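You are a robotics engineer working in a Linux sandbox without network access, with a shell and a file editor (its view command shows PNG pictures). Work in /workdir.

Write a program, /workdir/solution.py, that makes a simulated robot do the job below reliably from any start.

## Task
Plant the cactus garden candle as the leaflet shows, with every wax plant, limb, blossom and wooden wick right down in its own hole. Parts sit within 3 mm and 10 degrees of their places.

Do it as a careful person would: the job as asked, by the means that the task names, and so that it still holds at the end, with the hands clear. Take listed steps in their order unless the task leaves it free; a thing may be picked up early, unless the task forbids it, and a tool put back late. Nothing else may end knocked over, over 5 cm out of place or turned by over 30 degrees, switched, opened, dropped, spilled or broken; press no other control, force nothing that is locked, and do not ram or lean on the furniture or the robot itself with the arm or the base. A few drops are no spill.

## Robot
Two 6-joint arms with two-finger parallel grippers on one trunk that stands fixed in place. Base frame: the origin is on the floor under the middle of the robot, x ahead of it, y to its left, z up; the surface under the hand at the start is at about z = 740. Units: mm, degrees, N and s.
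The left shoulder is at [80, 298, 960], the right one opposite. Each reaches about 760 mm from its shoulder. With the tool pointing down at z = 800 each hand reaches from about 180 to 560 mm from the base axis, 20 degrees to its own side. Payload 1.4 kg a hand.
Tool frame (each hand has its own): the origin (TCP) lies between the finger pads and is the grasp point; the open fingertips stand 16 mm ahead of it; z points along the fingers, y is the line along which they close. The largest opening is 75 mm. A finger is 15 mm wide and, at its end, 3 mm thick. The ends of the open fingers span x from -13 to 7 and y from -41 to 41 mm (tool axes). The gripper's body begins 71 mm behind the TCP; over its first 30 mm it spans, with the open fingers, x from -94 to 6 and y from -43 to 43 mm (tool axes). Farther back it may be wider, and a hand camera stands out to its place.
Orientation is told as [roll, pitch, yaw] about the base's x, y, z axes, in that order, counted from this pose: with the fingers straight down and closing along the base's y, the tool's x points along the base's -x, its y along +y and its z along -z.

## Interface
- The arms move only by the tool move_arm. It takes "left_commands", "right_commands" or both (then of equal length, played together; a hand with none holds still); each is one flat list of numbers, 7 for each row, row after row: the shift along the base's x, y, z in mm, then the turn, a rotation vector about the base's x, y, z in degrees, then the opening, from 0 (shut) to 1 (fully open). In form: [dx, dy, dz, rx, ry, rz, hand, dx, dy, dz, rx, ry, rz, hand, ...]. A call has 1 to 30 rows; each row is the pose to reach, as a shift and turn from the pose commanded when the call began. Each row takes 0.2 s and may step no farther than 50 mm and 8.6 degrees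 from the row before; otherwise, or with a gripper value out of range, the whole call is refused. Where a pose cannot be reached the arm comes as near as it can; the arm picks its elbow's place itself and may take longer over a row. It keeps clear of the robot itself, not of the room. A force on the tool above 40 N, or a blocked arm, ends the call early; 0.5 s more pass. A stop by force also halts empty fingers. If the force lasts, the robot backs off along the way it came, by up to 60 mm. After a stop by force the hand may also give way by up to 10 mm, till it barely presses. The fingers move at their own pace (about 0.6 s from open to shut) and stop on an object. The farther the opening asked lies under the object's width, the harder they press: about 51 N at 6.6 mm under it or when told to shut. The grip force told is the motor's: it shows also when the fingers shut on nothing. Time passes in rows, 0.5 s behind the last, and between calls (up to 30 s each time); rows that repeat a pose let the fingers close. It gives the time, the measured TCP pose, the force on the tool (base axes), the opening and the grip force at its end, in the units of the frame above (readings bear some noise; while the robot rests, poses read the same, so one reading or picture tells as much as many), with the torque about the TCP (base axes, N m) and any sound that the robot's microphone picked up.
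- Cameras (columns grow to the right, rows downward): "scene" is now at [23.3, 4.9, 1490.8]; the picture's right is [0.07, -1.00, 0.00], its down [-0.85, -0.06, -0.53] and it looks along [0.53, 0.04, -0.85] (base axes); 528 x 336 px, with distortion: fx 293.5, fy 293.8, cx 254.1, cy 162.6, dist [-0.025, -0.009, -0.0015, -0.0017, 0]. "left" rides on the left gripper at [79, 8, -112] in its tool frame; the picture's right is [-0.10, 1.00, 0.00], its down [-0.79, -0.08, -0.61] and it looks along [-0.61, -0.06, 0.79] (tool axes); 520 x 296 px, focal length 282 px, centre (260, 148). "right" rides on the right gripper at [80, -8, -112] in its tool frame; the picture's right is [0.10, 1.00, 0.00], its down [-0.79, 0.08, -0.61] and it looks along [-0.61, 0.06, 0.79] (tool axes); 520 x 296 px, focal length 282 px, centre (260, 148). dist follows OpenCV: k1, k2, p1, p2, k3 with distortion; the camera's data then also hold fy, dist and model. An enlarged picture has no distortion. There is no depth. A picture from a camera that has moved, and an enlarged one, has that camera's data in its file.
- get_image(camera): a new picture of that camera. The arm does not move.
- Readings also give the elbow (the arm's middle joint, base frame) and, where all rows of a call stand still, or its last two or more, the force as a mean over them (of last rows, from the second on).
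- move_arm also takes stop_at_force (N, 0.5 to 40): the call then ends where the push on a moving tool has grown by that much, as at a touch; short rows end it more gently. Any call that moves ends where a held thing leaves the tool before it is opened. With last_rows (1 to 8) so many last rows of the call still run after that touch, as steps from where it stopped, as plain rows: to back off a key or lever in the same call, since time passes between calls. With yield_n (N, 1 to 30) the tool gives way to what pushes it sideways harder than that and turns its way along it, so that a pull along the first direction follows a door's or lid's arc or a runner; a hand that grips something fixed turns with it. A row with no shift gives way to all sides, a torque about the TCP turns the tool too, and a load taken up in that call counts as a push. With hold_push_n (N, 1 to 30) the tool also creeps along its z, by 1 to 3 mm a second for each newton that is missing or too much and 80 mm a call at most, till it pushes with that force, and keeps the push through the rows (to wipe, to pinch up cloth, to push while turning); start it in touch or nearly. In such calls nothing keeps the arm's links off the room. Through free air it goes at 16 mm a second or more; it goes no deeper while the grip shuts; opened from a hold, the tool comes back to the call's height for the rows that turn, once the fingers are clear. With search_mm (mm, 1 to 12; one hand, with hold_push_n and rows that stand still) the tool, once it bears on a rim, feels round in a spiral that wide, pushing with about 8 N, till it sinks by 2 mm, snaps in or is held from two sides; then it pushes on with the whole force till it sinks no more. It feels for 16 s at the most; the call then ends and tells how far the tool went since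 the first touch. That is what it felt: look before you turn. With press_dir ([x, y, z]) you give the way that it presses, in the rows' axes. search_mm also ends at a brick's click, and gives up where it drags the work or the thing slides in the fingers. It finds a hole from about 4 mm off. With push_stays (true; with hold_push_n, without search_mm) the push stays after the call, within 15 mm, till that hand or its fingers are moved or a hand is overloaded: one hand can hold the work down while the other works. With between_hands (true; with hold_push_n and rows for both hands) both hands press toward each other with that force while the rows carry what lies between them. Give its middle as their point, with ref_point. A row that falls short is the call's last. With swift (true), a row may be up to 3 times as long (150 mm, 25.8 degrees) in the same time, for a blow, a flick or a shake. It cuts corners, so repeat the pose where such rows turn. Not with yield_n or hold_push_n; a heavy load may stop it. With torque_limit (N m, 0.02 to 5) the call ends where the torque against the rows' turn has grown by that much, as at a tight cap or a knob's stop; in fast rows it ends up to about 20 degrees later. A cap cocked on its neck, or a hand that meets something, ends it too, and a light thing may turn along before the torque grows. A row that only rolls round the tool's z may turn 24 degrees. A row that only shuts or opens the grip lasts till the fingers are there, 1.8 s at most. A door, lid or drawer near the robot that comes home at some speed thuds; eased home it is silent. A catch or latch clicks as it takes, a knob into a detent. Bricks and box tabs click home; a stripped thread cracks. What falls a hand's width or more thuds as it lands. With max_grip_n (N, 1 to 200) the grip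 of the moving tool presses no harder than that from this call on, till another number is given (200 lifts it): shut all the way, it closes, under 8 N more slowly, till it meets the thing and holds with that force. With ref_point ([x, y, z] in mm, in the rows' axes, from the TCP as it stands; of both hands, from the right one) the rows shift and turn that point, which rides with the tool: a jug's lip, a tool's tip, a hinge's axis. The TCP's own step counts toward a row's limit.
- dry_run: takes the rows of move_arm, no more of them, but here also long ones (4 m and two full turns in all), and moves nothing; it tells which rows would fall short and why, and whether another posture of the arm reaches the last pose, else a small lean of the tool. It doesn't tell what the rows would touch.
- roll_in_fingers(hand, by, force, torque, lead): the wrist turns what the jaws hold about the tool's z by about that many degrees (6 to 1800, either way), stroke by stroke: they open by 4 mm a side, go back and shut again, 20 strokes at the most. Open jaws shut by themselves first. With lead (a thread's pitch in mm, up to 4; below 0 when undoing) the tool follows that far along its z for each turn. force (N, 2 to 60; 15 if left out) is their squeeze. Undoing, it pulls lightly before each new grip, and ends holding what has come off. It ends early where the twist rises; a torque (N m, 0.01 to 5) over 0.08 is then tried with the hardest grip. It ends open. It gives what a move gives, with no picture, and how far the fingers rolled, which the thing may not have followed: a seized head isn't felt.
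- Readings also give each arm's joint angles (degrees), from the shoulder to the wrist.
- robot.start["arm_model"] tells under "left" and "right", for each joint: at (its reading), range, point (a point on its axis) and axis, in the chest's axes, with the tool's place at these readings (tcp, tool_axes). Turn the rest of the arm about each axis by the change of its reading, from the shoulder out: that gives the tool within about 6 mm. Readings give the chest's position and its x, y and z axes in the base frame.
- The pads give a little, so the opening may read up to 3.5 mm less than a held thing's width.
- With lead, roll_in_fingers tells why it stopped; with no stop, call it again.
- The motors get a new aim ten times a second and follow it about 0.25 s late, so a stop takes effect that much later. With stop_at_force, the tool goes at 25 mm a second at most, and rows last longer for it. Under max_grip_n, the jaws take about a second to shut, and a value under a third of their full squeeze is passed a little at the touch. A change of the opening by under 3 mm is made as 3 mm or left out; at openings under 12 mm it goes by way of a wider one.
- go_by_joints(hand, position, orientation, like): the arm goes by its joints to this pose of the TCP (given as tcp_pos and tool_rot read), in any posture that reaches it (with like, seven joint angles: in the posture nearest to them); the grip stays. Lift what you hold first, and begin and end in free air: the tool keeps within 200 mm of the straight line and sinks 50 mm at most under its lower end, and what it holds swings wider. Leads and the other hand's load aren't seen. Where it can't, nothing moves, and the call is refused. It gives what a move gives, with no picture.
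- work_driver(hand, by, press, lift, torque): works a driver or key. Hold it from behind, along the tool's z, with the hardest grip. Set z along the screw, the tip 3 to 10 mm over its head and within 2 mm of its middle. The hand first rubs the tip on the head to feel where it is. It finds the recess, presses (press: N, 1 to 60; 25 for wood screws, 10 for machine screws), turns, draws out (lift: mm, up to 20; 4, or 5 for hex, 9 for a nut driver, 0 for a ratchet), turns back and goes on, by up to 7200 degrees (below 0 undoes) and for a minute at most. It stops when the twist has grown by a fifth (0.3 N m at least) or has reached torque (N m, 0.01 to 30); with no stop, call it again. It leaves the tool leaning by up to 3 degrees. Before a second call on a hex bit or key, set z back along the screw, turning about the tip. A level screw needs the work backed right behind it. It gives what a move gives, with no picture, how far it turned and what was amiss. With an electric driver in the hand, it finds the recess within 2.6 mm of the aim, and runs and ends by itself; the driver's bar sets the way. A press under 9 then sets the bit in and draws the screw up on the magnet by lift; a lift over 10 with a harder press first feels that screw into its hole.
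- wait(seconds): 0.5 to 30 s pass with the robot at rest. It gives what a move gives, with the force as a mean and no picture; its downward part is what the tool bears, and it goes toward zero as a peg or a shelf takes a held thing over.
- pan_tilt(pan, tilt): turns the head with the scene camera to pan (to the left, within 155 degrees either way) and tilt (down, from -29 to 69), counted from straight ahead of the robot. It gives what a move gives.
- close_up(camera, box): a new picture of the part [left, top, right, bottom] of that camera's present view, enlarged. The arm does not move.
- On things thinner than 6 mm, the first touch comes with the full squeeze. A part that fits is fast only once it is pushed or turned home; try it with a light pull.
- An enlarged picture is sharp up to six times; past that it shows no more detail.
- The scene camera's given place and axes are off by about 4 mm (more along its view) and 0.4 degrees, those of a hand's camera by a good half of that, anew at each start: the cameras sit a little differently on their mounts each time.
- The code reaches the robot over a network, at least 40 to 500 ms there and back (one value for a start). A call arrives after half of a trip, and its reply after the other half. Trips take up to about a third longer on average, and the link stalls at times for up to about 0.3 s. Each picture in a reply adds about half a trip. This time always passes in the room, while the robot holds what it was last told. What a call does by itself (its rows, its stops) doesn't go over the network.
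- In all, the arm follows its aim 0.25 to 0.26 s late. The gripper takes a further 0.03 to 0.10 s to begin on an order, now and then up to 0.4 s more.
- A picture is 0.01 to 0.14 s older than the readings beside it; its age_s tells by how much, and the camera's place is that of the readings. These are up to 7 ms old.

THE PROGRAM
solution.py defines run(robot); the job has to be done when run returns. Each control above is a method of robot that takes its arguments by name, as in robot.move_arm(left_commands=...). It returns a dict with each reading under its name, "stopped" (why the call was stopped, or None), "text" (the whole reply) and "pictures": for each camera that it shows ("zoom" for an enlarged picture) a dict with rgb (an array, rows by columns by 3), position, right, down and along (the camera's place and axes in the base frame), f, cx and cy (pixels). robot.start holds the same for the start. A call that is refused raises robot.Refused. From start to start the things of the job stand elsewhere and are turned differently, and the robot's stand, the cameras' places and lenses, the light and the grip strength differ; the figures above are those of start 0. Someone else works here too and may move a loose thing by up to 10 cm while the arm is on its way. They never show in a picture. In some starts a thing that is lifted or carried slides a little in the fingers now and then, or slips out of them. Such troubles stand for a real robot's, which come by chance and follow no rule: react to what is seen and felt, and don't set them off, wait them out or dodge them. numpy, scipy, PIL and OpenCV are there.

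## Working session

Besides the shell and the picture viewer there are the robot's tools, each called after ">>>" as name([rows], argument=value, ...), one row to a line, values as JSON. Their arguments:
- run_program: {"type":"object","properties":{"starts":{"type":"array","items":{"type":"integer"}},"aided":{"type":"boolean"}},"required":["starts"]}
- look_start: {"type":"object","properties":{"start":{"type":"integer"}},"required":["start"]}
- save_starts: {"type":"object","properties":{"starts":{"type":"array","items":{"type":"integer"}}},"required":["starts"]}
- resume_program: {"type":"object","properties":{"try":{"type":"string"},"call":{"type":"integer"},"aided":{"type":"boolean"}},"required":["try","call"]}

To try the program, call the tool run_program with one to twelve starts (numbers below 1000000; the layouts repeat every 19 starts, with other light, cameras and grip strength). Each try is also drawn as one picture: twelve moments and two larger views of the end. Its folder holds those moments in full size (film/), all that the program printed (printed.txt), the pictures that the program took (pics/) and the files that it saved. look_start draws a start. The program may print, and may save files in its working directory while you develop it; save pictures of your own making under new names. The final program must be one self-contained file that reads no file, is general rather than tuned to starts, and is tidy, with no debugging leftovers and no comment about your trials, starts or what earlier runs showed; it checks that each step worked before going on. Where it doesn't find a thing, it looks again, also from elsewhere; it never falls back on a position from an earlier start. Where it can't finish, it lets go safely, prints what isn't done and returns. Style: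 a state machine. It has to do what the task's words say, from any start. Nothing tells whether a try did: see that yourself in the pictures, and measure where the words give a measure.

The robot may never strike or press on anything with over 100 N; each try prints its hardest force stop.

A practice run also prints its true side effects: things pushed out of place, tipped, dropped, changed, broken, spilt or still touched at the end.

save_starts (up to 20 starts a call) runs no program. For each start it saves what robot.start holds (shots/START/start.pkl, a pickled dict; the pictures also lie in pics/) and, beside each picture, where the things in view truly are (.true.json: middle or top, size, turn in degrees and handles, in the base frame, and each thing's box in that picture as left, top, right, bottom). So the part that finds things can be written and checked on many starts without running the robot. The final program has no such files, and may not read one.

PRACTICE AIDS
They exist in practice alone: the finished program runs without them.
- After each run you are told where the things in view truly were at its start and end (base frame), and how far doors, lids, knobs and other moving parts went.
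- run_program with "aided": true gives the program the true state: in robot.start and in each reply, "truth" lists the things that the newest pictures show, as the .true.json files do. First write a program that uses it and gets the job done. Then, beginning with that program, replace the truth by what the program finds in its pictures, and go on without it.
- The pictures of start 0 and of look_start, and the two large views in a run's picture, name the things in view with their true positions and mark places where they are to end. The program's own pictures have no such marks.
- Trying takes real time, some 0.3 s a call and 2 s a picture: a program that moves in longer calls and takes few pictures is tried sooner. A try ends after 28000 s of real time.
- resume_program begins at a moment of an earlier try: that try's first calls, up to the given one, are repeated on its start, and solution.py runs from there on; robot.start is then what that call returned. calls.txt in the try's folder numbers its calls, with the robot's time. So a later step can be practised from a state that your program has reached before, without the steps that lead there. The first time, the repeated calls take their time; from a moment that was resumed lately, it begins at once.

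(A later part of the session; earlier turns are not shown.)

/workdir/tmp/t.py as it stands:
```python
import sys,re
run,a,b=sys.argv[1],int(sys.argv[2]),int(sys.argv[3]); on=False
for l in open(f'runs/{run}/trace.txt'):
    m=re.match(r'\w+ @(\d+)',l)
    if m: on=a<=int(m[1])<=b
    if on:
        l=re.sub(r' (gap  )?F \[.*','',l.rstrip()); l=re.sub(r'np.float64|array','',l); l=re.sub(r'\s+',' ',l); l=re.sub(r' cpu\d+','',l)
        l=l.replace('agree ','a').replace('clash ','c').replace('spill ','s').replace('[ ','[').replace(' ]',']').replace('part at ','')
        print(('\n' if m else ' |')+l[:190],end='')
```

>>> run_program(starts=[0,1,3,6,8,10,13,14,15,16], aided=true)

```text
start 0: the program ran to its end; ended at 731 s after 632 calls; force stops 0; side effects: none; picture: runs/037_start0/film.png
truly, at the start (base frame, mm): large barrel cactus middle [566.0, 277.0, 772.0], turned -113.0 degrees; tall cactus trunk middle [442.0, 317.0, 762.0], turned -179.0 degrees; large cactus pad middle [603.0, -120.0, 785.0], turned 0.0 degrees; cactus arm middle [373.0, -10.0, 769.0], turned -68.0 degrees; cactus arm middle [571.0, -229.0, 769.0], turned 14.0 degrees; small cactus pad middle [508.0, 275.0, 774.0], turned -90.0 degrees; small cactus pad middle [508.0, 350.0, 774.0], turned -90.0 degrees; pink blossom middle [471.0, 361.0, 760.0], turned 155.0 degrees; yellow blossom middle [483.0, -136.0, 760.0], turned 163.0 degrees; orange blossom middle [542.0, -162.0, 760.0], turned 151.0 degrees; purple rosette middle [360.0, -275.0, 763.0], turned 54.0 degrees; green rosette middle [419.0, 242.0, 762.0], turned 21.0 degrees; red rosette middle [336.0, 189.0, 754.0], turned 136.0 degrees; blue rosette middle [388.0, 403.0, 762.0], turned -4.0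 degrees; white rosette middle [356.0, 80.0, 762.0], turned 33.0 degrees; wooden wick middle [413.0, -195.0, 769.0], turned -90.0 degrees
truly, at the end (base frame, mm): large barrel cactus middle [566.0, 277.0, 772.0], turned -113.0 degrees; tall cactus trunk middle [593.0, 85.0, 822.0], turned -89.0 degrees; small barrel cactus middle [621.0, 489.0, 758.0], turned 138.0 degrees; large cactus pad middle [593.0, -14.0, 805.0], turned -90.0 degrees; cactus arm middle [373.0, -10.0, 769.0], turned -68.0 degrees; cactus arm middle [571.0, -229.0, 769.0], turned 14.0 degrees; small cactus pad middle [593.0, 4.0, 847.0], turned 90.0 degrees; small cactus pad middle [593.0, -32.0, 847.0], turned -90.0 degrees; pink blossom middle [471.0, 361.0, 760.0], turned 155.0 degrees; yellow blossom middle [483.0, -136.0, 760.0], turned 163.0 degrees; orange blossom middle [542.0, -162.0, 760.0], turned 151.0 degrees; purple rosette middle [360.0, -275.0, 763.0], turned 54.0 degrees; green rosette middle [419.0, 242.0, 762.0], turned 21.0 degrees; red rosette middle [336.0, 189.0, 754.0], turned 136.0 degrees; blue rosette middle [388.0, 403.0, 762.0], turned -4.0 degrees; white rosette middle [356.0, 80.0, 762.0], turned 33.0 degrees
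planted 4 missing [] real 813 cpu 93 mem 519

start 1: the program ran to its end; ended at 752 s after 669 calls; force stops 0; side effects: none; picture: runs/037_start1/film.png
truly, at the start (base frame, mm): large barrel cactus middle [619.0, 114.0, 772.0], turned 89.0 degrees; tall cactus trunk middle [621.0, 225.0, 764.0], turned 0.0 degrees; small barrel cactus middle [590.0, 402.0, 759.0], turned 138.0 degrees; cactus arm middle [397.0, -313.0, 769.0], turned -81.0 degrees; cactus arm middle [603.0, -378.0, 769.0], turned -171.0 degrees; small cactus pad middle [558.0, 125.0, 774.0], turned -90.0 degrees; small cactus pad middle [558.0, 200.0, 774.0], turned -90.0 degrees; pink blossom middle [508.0, 231.0, 760.0], turned -109.0 degrees; orange blossom middle [519.0, -350.0, 760.0], turned 123.0 degrees; purple rosette middle [476.0, -218.0, 763.0], turned -139.0 degrees; green rosette middle [469.0, -71.0, 762.0], turned -157.0 degrees; red rosette middle [470.0, 315.0, 763.0], turned -23.0 degrees; blue rosette middle [458.0, 88.0, 762.0], turned -88.0 degrees; white rosette middle [493.0, 33.0, 762.0], turned -71.0 degrees; wooden wick middle [463.0, -345.0, 769.0], turned -90.0 degrees; wooden wick middle [463.0, -420.0, 769.0], turned -90.0 degrees
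truly, at the end (base frame, mm): large barrel cactus middle [619.0, 114.0, 772.0], turned 89.0 degrees; tall cactus trunk middle [643.0, -65.0, 822.0], turned -93.0 degrees; small barrel cactus middle [590.0, 402.0, 759.0], turned 138.0 degrees; large cactus pad middle [643.0, -163.0, 805.0], turned -89.0 degrees; cactus arm middle [397.0, -313.0, 769.0], turned -81.0 degrees; cactus arm middle [603.0, -378.0, 769.0], turned -171.0 degrees; small cactus pad middle [643.0, -145.0, 847.0], turned 89.0 degrees; small cactus pad middle [643.0, -182.0, 847.0], turned -89.0 degrees; pink blossom middle [508.0, 231.0, 760.0], turned -109.0 degrees; yellow blossom middle [558.0, -270.0, 765.0], turned -90.0 degrees; orange blossom middle [503.0, -293.0, 760.0], turned -89.0 degrees; purple rosette middle [476.0, -218.0, 763.0], turned -139.0 degrees; green rosette middle [469.0, -71.0, 762.0], turned -157.0 degrees; red rosette middle [470.0, 315.0, 763.0], turned -23.0 degrees; blue rosette middle [458.0, 88.0, 762.0], turned -88.0 degrees; white rosette middle [493.0, 33.0, 762.0], turned -71.0 degrees
planted 4 missing [] real 884 cpu 110 mem 548

start 3: the program ran to its end; ended at 920 s after 649 calls; force stops 0; side effects: none; picture: runs/037_start3/film.png
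truly, at the start (base frame, mm): large barrel cactus middle [760.0, 214.0, 763.0], turned 134.0 degrees; tall cactus trunk middle [560.0, 291.0, 763.0], turned 51.0 degrees; small barrel cactus middle [798.0, 313.0, 756.0], turned -163.0 degrees; large cactus pad middle [653.0, -220.0, 785.0], turned 0.0 degrees; cactus arm middle [500.0, -359.0, 769.0], turned -113.0 degrees; cactus arm middle [490.0, -150.0, 769.0], turned 168.0 degrees; small cactus pad middle [558.0, 175.0, 774.0], turned -90.0 degrees; small cactus pad middle [558.0, 250.0, 774.0], turned -90.0 degrees; pink blossom middle [525.0, 249.0, 760.0], turned -128.0 degrees; yellow blossom middle [601.0, -209.0, 760.0], turned -59.0 degrees; purple rosette middle [415.0, -199.0, 763.0], turned 35.0 degrees; green rosette middle [702.0, 388.0, 753.0], turned 60.0 degrees; red rosette middle [394.0, 170.0, 763.0], turned -71.0 degrees; blue rosette middle [555.0, 376.0, 762.0], turned 178.0 degrees; white rosette middle [396.0, 38.0, 762.0], turned 111.0 degrees; wooden wick middle [463.0, -295.0, 769.0], turned -90.0 degrees
truly, at the end (base frame, mm): large barrel cactus middle [760.0, 214.0, 763.0], turned 134.0 degrees; tall cactus trunk middle [643.0, -15.0, 822.0], turned -90.0 degrees; small barrel cactus middle [798.0, 313.0, 756.0], turned -163.0 degrees; large cactus pad middle [643.0, -114.0, 805.0], turned -91.0 degrees; cactus arm middle [500.0, -359.0, 769.0], turned -113.0 degrees; cactus arm middle [490.0, -150.0, 769.0], turned 168.0 degrees; small cactus pad middle [643.0, -134.0, 848.0], turned -91.0 degrees; small cactus pad middle [643.0, -96.0, 847.0], turned 89.0 degrees; pink blossom middle [525.0, 249.0, 760.0], turned -128.0 degrees; yellow blossom middle [601.0, -209.0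, 760.0], turned -59.0 degrees; orange blossom middle [612.0, -277.0, 760.0], turned 66.0 degrees; purple rosette middle [415.0, -199.0, 763.0], turned 35.0 degrees; green rosette middle [702.0, 388.0, 753.0], turned 60.0 degrees; red rosette middle [394.0, 170.0, 763.0], turned -71.0 degrees; blue rosette middle [555.0, 376.0, 762.0], turned 178.0 degrees; white rosette middle [396.0, 38.0, 762.0], turned 111.0 degrees
planted 4 missing [] real 1002 cpu 143 mem 598

start 6: the program ran to its end; ended at 915 s after 674 calls; force stops 0; side effects: none; picture: runs/037_start6/film.png
truly, at the start (base frame, mm): large barrel cactus middle [653.0, 280.0, 777.0], turned -90.0 degrees; tall cactus trunk middle [436.0, 389.0, 765.0], turned -61.0 degrees; small barrel cactus middle [588.0, 411.0, 767.0], turned 107.0 degrees; large cactus pad middle [653.0, -120.0, 785.0], turned 0.0 degrees; cactus arm middle [484.0, -163.0, 769.0], turned -142.0 degrees; cactus arm middle [436.0, -100.0, 769.0], turned -159.0 degrees; small cactus pad middle [558.0, 275.0, 774.0], turned -90.0 degrees; small cactus pad middle [558.0, 350.0, 774.0], turned -90.0 degrees; pink blossom middle [509.0, 457.0, 760.0], turned 21.0 degrees; yellow blossom middle [495.0, -34.0, 760.0], turned -38.0 degrees; orange blossom middle [504.0, -212.0, 760.0], turned -66.0 degrees; purple rosette middle [703.0, -298.0, 763.0], turned 67.0 degrees; green rosette middle [394.0, 199.0, 762.0], turned 27.0 degrees; red rosette middle [486.0, 220.0, 763.0], turned -141.0 degrees; blue rosette middle [484.0, 457.0, 760.0], turned -173.0 degrees; white rosette middle [398.0, -259.0, 762.0], turned -142.0 degrees
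truly, at the end (base frame, mm): large barrel cactus middle [653.0, 280.0, 777.0], turned -90.0 degrees; tall cactus trunk middle [643.0, 85.0, 822.0], turned -90.0 degrees; small barrel cactus middle [588.0, 411.0, 767.0], turned 107.0 degrees; large cactus pad middle [643.0, -14.0, 805.0], turned -88.0 degrees; cactus arm middle [484.0, -163.0, 769.0], turned -142.0 degrees; cactus arm middle [436.0, -100.0, 769.0], turned -159.0 degrees; small cactus pad middle [642.0, 4.0, 847.0], turned 92.0 degrees; small cactus pad middle [644.0, -32.0, 847.0], turned -88.0 degrees; pink blossom middle [509.0, 457.0, 760.0], turned 21.0 degrees; yellow blossom middle [495.0, -34.0, 760.0], turned -38.0 degrees; orange blossom middle [504.0, -212.0, 760.0], turned -66.0 degrees; purple rosette middle [703.0, -298.0, 763.0], turned 67.0 degrees; green rosette middle [394.0, 199.0, 762.0], turned 27.0 degrees; red rosette middle [486.0, 220.0, 763.0], turned -141.0 degrees; blue rosette middle [484.0, 457.0, 760.0], turned -173.0 degrees; white rosette middle [398.0, -259.0, 762.0], turned -142.0 degrees
planted 4 missing [] real 956 cpu 104 mem 535

start 8: the program ran to its end; ended at 1060 s after 803 calls; force stops 0; side effects: none; picture: runs/037_start8/film.png
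truly, at the start (base frame, mm): large barrel cactus middle [693.0, 172.0, 763.0], turned 164.0 degrees; tall cactus trunk middle [363.0, 71.0, 762.0], turned 35.0 degrees; small barrel cactus middle [564.0, 207.0, 767.0], turned 12.0 degrees; large cactus pad middle [603.0, -220.0, 785.0], turned 0.0 degrees; cactus arm middle [593.0, -256.0, 769.0], turned 38.0 degrees; cactus arm middle [437.0, -416.0, 769.0], turned 116.0 degrees; small cactus pad middle [508.0, 175.0, 774.0], turned -90.0 degrees; small cactus pad middle [508.0, 250.0, 774.0], turned -90.0 degrees; pink blossom middle [473.0, 345.0, 760.0], turned 103.0 degrees; yellow blossom middle [450.0, -234.0, 760.0], turned -122.0 degrees; orange blossom middle [452.0, -286.0, 760.0], turned 171.0 degrees; purple rosette middle [649.0, -369.0, 763.0], turned -153.0 degrees; green rosette middle [634.0, 233.0, 760.0], turned -106.0 degrees; red rosette middle [443.0, 203.0, 763.0], turned 77.0 degrees; blue rosette middle [357.0, 236.0, 762.0], turned 30.0 degrees; white rosette middle [485.0, -413.0, 762.0], turned 11.0 degrees
truly, at the end (base frame, mm): large barrel cactus middle [693.0, 172.0, 763.0], turned 164.0 degrees; tall cactus trunk middle [593.0, -15.0, 822.0], turned -89.0 degrees; small barrel cactus middle [564.0, 207.0, 767.0], turned 12.0 degrees; large cactus pad middle [593.0, -114.0, 805.0], turned -88.0 degrees; cactus arm middle [593.0, -256.0, 769.0], turned 38.0 degrees; cactus arm middle [437.0, -416.0, 769.0], turned 116.0 degrees; small cactus pad middle [592.0, -95.0, 847.0], turned 92.0 degrees; small cactus pad middle [594.0, -132.0, 847.0], turned -86.0 degrees; yellow blossom middle [450.0, -234.0, 760.0], turned -122.0 degrees; orange blossom middle [452.0, -286.0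, 760.0], turned 171.0 degrees; purple rosette middle [649.0, -369.0, 763.0], turned -153.0 degrees; green rosette middle [634.0, 233.0, 760.0], turned -106.0 degrees; red rosette middle [443.0, 203.0, 763.0], turned 77.0 degrees; blue rosette middle [357.0, 236.0, 762.0], turned 30.0 degrees; white rosette middle [485.0, -413.0, 762.0], turned 11.0 degrees; wooden wick middle [413.0, -295.0, 769.0], turned -90.0 degrees
planted 4 missing [] real 1052 cpu 125 mem 603

start 10: the program ran to its end; ended at 1349 s after 770 calls; force stops 8, the hardest at 40 N; side effects: none; picture: runs/037_start10/film.png
truly, at the start (base frame, mm): large barrel cactus middle [653.0, 180.0, 777.0], turned -90.0 degrees; tall cactus trunk middle [698.0, 252.0, 762.0], turned -52.0 degrees; small barrel cactus middle [662.0, 387.0, 758.0], turned 106.0 degrees; large cactus pad middle [653.0, -220.0, 785.0], turned 0.0 degrees; cactus arm middle [560.0, -409.0, 757.0], turned 180.0 degrees; cactus arm middle [513.0, -118.0, 769.0], turned 5.0 degrees; small cactus pad middle [558.0, 175.0, 774.0], turned -90.0 degrees; small cactus pad middle [558.0, 250.0, 774.0], turned -90.0 degrees; pink blossom middle [512.0, 323.0, 760.0], turned 10.0 degrees; yellow blossom middle [518.0, -256.0, 760.0], turned 58.0 degrees; orange blossom middle [558.0, -295.0, 765.0], turned -90.0 degrees; purple rosette middle [384.0, -182.0, 754.0], turned -155.0 degrees; green rosette middle [429.0, 216.0, 762.0], turned -56.0 degrees; red rosette middle [439.0, -33.0, 763.0], turned -4.0 degrees; blue rosette middle [589.0, 331.0, 762.0], turned -81.0 degrees; white rosette middle [400.0, -273.0, 762.0], turned 19.0 degrees
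truly, at the end (base frame, mm): large barrel cactus middle [653.0, 180.0, 777.0], turned -90.0 degrees; tall cactus trunk middle [643.0, -15.0, 822.0], turned -90.0 degrees; small barrel cactus middle [662.0, 387.0, 758.0], turned 106.0 degrees; large cactus pad middle [643.0, -114.0, 805.0], turned -90.0 degrees; cactus arm middle [560.0, -409.0, 757.0], turned 180.0 degrees; cactus arm middle [513.0, -118.0, 769.0], turned 5.0 degrees; small cactus pad middle [643.0, -132.0, 847.0], turned -89.0 degrees; small cactus pad middle [643.0, -96.0, 847.0], turned 90.0 degrees; pink blossom middle [512.0, 323.0, 760.0], turned 10.0 degrees; yellow blossom middle [518.0, -256.0, 760.0], turned 58.0 degrees; orange blossom middle [558.0, -295.0, 765.0], turned -90.0 degrees; purple rosette middle [384.0, -182.0, 754.0], turned -155.0 degrees; green rosette middle [429.0, 216.0, 762.0], turned -56.0 degrees; red rosette middle [439.0, -33.0, 763.0], turned -4.0 degrees; blue rosette middle [589.0, 331.0, 762.0], turned -81.0 degrees; white rosette middle [400.0, -273.0, 762.0], turned 19.0 degrees
green trunk insert the right arm did not get through: stopped in row 6 (right hand): the force on the tool pa @ 292
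green trunk recover the right arm did not get through: stopped in row 1 (right hand): the force on the tool pa @ 296
green trunk recover the right arm did not get through: stopped in row 1 (right hand): the force on the tool pa @ 300
green trunk recover the right arm did not get through: stopped in row 6 (right hand): the force on the tool pa @ 304
green trunk recover the right arm did not get through: stopped in row 2 (right hand): the force on the tool pa @ 308
green trunk recover the right arm did not get through: stopped in row 6 (right hand): the force on the tool pa @ 312
green trunk recover the right arm did not get through: stopped in row 3 (right hand): the force on the tool pa @ 316
green trunk recover the right arm did not get through: stopped in row 6 (right hand): the force on the tool pa @ 320
lime small pad pick it sticks @ 599
lime small pad insert it has not gone into its hole @ 657
planted 4 missing [] real 1380 cpu 118 mem 533

start 13: the program ran to its end; ended at 747 s after 596 calls; force stops 0; side effects: none; picture: runs/037_start13/film.png
truly, at the start (base frame, mm): large barrel cactus middle [544.0, 169.0, 772.0], turned -83.0 degrees; tall cactus trunk middle [646.0, 256.0, 762.0], turned 142.0 degrees; small barrel cactus middle [652.0, 370.0, 767.0], turned 66.0 degrees; large cactus pad middle [603.0, -220.0, 785.0], turned 0.0 degrees; cactus arm middle [414.0, -259.0, 757.0], turned -1.0 degrees; cactus arm middle [606.0, -251.0, 769.0], turned -80.0 degrees; small cactus pad middle [508.0, 175.0, 774.0], turned -90.0 degrees; small cactus pad middle [508.0, 250.0, 774.0], turned -90.0 degrees; yellow blossom middle [440.0, -153.0, 760.0], turned -171.0 degrees; orange blossom middle [439.0, -314.0, 760.0], turned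 93.0 degrees; purple rosette middle [486.0, -402.0, 763.0], turned 0.0 degrees; green rosette middle [378.0, -58.0, 762.0], turned 11.0 degrees; red rosette middle [459.0, 116.0, 763.0], turned 112.0 degrees; blue rosette middle [372.0, 83.0, 762.0], turned -32.0 degrees; white rosette middle [363.0, -289.0, 762.0], turned -22.0 degrees; wooden wick middle [413.0, -370.0, 769.0], turned -90.0 degrees
truly, at the end (base frame, mm): large barrel cactus middle [544.0, 169.0, 772.0], turned -82.0 degrees; tall cactus trunk middle [593.0, -15.0, 822.0], turned -90.0 degrees; small barrel cactus middle [652.0, 370.0, 767.0], turned 66.0 degrees; large cactus pad middle [593.0, -114.0, 805.0], turned -88.0 degrees; cactus arm middle [414.0, -259.0, 757.0], turned -1.0 degrees; cactus arm middle [606.0, -251.0, 769.0], turned -80.0 degrees; small cactus pad middle [594.0, -132.0, 847.0], turned -87.0 degrees; small cactus pad middle [592.0, -96.0, 847.0], turned 92.0 degrees; pink blossom middle [461.0, 281.0, 760.0], turned 62.0 degrees; yellow blossom middle [440.0, -153.0, 760.0], turned -171.0 degrees; orange blossom middle [439.0, -314.0, 760.0], turned 93.0 degrees; purple rosette middle [486.0, -402.0, 763.0], turned 0.0 degrees; green rosette middle [378.0, -58.0, 762.0], turned 11.0 degrees; red rosette middle [459.0, 116.0, 763.0], turned 112.0 degrees; blue rosette middle [372.0, 83.0, 762.0], turned -32.0 degrees; white rosette middle [363.0, -289.0, 762.0], turned -22.0 degrees
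planted 4 missing [] real 864 cpu 102 mem 551

start 14: the program ran to its end; ended at 824 s after 648 calls; force stops 0; side effects: none; picture: runs/037_start14/film.png
truly, at the start (base frame, mm): large barrel cactus middle [683.0, 195.0, 771.0], turned -112.0 degrees; tall cactus trunk middle [442.0, 220.0, 764.0], turned 78.0 degrees; small barrel cactus middle [620.0, 330.0, 767.0], turned -165.0 degrees; large cactus pad middle [653.0, -220.0, 785.0], turned 0.0 degrees; cactus arm middle [598.0, -381.0, 769.0], turned 75.0 degrees; small cactus pad middle [558.0, 175.0, 774.0], turned -90.0 degrees; small cactus pad middle [558.0, 250.0, 774.0], turned -90.0 degrees; pink blossom middle [565.0, 384.0, 751.0], turned -154.0 degrees; yellow blossom middle [532.0, -209.0, 760.0], turned 66.0 degrees; orange blossom middle [542.0, -260.0, 760.0], turned -66.0 degrees; purple rosette middle [418.0, -140.0, 763.0], turned -150.0 degrees; green rosette middle [488.0, 26.0, 762.0], turned -40.0 degrees; red rosette middle [554.0, 283.0, 763.0], turned -114.0 degrees; blue rosette middle [498.0, 371.0, 762.0], turned 17.0 degrees; white rosette middle [474.0, -76.0, 762.0], turned -87.0 degrees; wooden wick middle [463.0, -295.0, 769.0], turned -90.0 degrees
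truly, at the end (base frame, mm): large barrel cactus middle [683.0, 195.0, 771.0], turned -112.0 degrees; tall cactus trunk middle [643.0, -15.0, 822.0], turned -90.0 degrees; small barrel cactus middle [620.0, 330.0, 767.0], turned -165.0 degrees; large cactus pad middle [643.0, -114.0, 805.0], turned -89.0 degrees; cactus arm middle [598.0, -381.0, 769.0], turned 75.0 degrees; cactus arm middle [604.0, -294.0, 757.0], turned 88.0 degrees; small cactus pad middle [642.0, -96.0, 847.0], turned 93.0 degrees; small cactus pad middle [643.0, -132.0, 847.0], turned -88.0 degrees; pink blossom middle [565.0, 384.0, 751.0], turned -154.0 degrees; yellow blossom middle [532.0, -209.0, 760.0], turned 66.0 degrees; orange blossom middle [542.0, -260.0, 760.0], turned -66.0 degrees; purple rosette middle [418.0, -140.0, 763.0], turned -150.0 degrees; green rosette middle [488.0, 26.0, 762.0], turned -40.0 degrees; red rosette middle [554.0, 283.0, 763.0], turned -113.0 degrees; blue rosette middle [498.0, 371.0, 762.0], turned 17.0 degrees; white rosette middle [474.0, -76.0, 762.0], turned -87.0 degrees
planted 4 missing [] real 947 cpu 108 mem 550

start 15: the program ran to its end; ended at 915 s after 660 calls; force stops 0; side effects: none; picture: runs/037_start15/film.png
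truly, at the start (base frame, mm): large barrel cactus middle [753.0, 126.0, 763.0], turned 128.0 degrees; tall cactus trunk middle [392.0, 256.0, 765.0], turned -84.0 degrees; small barrel cactus middle [603.0, 230.0, 772.0], turned -90.0 degrees; large cactus pad middle [603.0, -320.0, 785.0], turned 0.0 degrees; cactus arm middle [476.0, -365.0, 769.0], turned 63.0 degrees; cactus arm middle [616.0, -516.0, 769.0], turned 29.0 degrees; small cactus pad middle [508.0, 75.0, 774.0], turned -90.0 degrees; small cactus pad middle [508.0, 150.0, 774.0], turned -90.0 degrees; pink blossom middle [556.0, 176.0, 760.0], turned -21.0 degrees; yellow blossom middle [456.0, -277.0, 760.0], turned 135.0 degrees; orange blossom middle [548.0, -387.0, 760.0], turned 111.0 degrees; purple rosette middle [673.0, -494.0, 754.0], turned 148.0 degrees; green rosette middle [555.0, 286.0, 753.0], turned -16.0 degrees; red rosette middle [466.0, 173.0, 763.0], turned -161.0 degrees; blue rosette middle [337.0, 46.0, 753.0], turned 15.0 degrees; white rosette middle [378.0, -381.0, 762.0], turned 174.0 degrees
truly, at the end (base frame, mm): large barrel cactus middle [753.0, 126.0, 763.0], turned 128.0 degrees; tall cactus trunk middle [593.0, -115.0, 822.0], turned -93.0 degrees; small barrel cactus middle [603.0, 230.0, 772.0], turned -90.0 degrees; large cactus pad middle [593.0, -214.0, 805.0], turned -88.0 degrees; cactus arm middle [476.0, -365.0, 769.0], turned 63.0 degrees; cactus arm middle [616.0, -516.0, 769.0], turned 29.0 degrees; small cactus pad middle [593.0, -196.0, 847.0], turned 92.0 degrees; small cactus pad middle [594.0, -232.0, 847.0], turned -87.0 degrees; pink blossom middle [556.0, 176.0, 760.0], turned -21.0 degrees; yellow blossom middle [456.0, -277.0,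 760.0], turned 135.0 degrees; orange blossom middle [548.0, -387.0, 760.0], turned 111.0 degrees; purple rosette middle [673.0, -494.0, 754.0], turned 148.0 degrees; green rosette middle [555.0, 286.0, 753.0], turned -16.0 degrees; red rosette middle [466.0, 173.0, 763.0], turned -161.0 degrees; blue rosette middle [337.0, 46.0, 753.0], turned 15.0 degrees; white rosette middle [378.0, -381.0, 762.0], turned 174.0 degrees
lime large pad hand_over the right arm did not get through: stopped in row 5 (right hand): the held thing left the  @ 336
planted 4 missing [] real 984 cpu 132 mem 523

start 16: the program ran to its end; ended at 808 s after 585 calls; force stops 0; side effects: none; picture: runs/037_start16/film.png
truly, at the start (base frame, mm): large barrel cactus middle [645.0, 271.0, 772.0], turned 89.0 degrees; tall cactus trunk middle [434.0, 121.0, 762.0], turned -4.0 degrees; small barrel cactus middle [660.0, 378.0, 767.0], turned 145.0 degrees; large cactus pad middle [603.0, -170.0, 785.0], turned 0.0 degrees; cactus arm middle [549.0, -288.0, 769.0], turned -101.0 degrees; cactus arm middle [574.0, -354.0, 769.0], turned 106.0 degrees; small cactus pad middle [508.0, 225.0, 774.0], turned -90.0 degrees; small cactus pad middle [508.0, 300.0, 774.0], turned -90.0 degrees; pink blossom middle [468.0, 404.0, 760.0], turned -33.0 degrees; yellow blossom middle [447.0, -221.0, 760.0], turned 107.0 degrees; orange blossom middle [475.0, -267.0, 760.0], turned -22.0 degrees; purple rosette middle [335.0, -349.0, 754.0], turned -70.0 degrees; green rosette middle [411.0, 63.0, 762.0], turned 14.0 degrees; red rosette middle [335.0, 373.0, 754.0], turned -139.0 degrees; blue rosette middle [441.0, 288.0, 760.0], turned 137.0 degrees; white rosette middle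 [472.0, -319.0, 762.0], turned -178.0 degrees
truly, at the end (base frame, mm): large barrel cactus middle [645.0, 271.0, 772.0], turned 89.0 degrees; tall cactus trunk middle [593.0, 35.0, 822.0], turned -93.0 degrees; small barrel cactus middle [660.0, 378.0, 767.0], turned 145.0 degrees; large cactus pad middle [593.0, -64.0, 805.0], turned -89.0 degrees; cactus arm middle [549.0, -288.0, 769.0], turned -101.0 degrees; cactus arm middle [574.0, -354.0, 769.0], turned 106.0 degrees; small cactus pad middle [593.0, -82.0, 847.0], turned -88.0 degrees; small cactus pad middle [593.0, -46.0, 847.0], turned 90.0 degrees; pink blossom middle [468.0, 404.0, 760.0], turned -33.0 degrees; yellow blossom middle [447.0, -221.0, 760.0], turned 107.0 degrees; orange blossom middle [475.0, -267.0, 760.0], turned -22.0 degrees; purple rosette middle [335.0, -349.0, 754.0], turned -70.0 degrees; green rosette middle [411.0, 63.0, 762.0], turned 14.0 degrees; red rosette middle [335.0, 373.0, 754.0], turned -139.0 degrees; blue rosette middle [441.0, 288.0, 760.0], turned 137.0 degrees; white rosette middle [472.0, -319.0, 762.0], turned -178.0 degrees
planted 4 missing [] real 891 cpu 97 mem 543
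```

```bash
cd /workdir && ls && wc src/* && python3 tmp/t.py 037_start10 270 330 | cut -c1-220
```

```text
build.sh
mont.py
old
pics
runs
shots
show.py
solution.py
src
start0
tmp
    14     42    354 src/00_head.py
   128    677   4712 src/10_kin.py
    21    224   1571 src/20_board.py
   107    846   5649 src/25_shapes.py
    36    269   1771 src/26_gripper.py
   142    862   6827 src/28_terrain.py
   229   1490  11430 src/30_view.py
   398   2975  22823 src/35_fit.py
   418   2441  20912 src/50_robot.py
   366   2491  21041 src/60_room.py
    92    700   4862 src/65_grasps.py
   237   1674  14456 src/70_plan.py
    44    254   2063 src/75_goals.py
   291   1287  12954 src/80_job.py
    45    152   2263 src/dev1.py
    33    112   1839 src/dev2.py
    51    223   3424 src/dev3.py
   124    570   8530 src/dev4.py
    36    131   1788 src/dev5.py
     5     17    121 src/head.py
   119    650   4461 src/kin.py
  2936  18087 153851 total

insert @283 t443 | r creep [1.5 1. 1.] | r creep [1.1 -0.1 1.7] | r creep [2. 3.1 7.4] | press 1.5 0 [0.1 -0.9 8.2] | press 0.8 2.5 [3.1 -0. 12.4] | press 0.8 4 [-0.1 -1.7 7.7] | !! stopped in row 6 (right hand): the for
recover @292 t476 | !! stopped in row 1 (right hand): the force on the tool passed its limit at 40 N (the readings are from after the stop); the commanded pose is now the measured one [] | anchor right 0.0 | TROUBLE the 
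recover @296 t482 | !! stopped in row 1 (right hand): the force on the tool passed its limit at 40 N (the readings are from after the stop); the commanded pose is now the measured one [] | anchor right 0.0 | TROUBLE the 
recover @300 t489 | !! stopped in row 6 (right hand): the force on the tool passed its limit at 40 N (the readings are from after the stop); the commanded pose is now the measured one [] | anchor right 0.0 | TROUBLE the 
recover @304 t496 | !! stopped in row 2 (right hand): the force on the tool passed its limit at 40 N (the readings are from after the stop); the commanded pose is now the measured one [] | anchor right 0.0 | TROUBLE the 
recover @308 t503 | !! stopped in row 6 (right hand): the force on the tool passed its limit at 40 N (the readings are from after the stop); the commanded pose is now the measured one [] | anchor right 0.0 | TROUBLE the 
recover @312 t511 | !! stopped in row 3 (right hand): the force on the tool passed its limit at 40 N (the readings are from after the stop); the commanded pose is now the measured one [] | anchor right 0.0 | TROUBLE the 
recover @316 t518 | !! stopped in row 6 (right hand): the force on the tool passed its limit at 40 N (the readings are from after the stop); the commanded pose is now the measured one [] | anchor right 0.0 | TROUBLE the 
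recover @320 t526
set_down @321 t528 | r creep [1.7 2.1 2.9]
take_stock @327 t545 | holes 10.0 shift 0.1 | identify green [-116. 50. 771.] [('green trunk', ([-121.1, 80.8, 761.5]), ([-0.07, -1. , 0.]), (0.89))]
```

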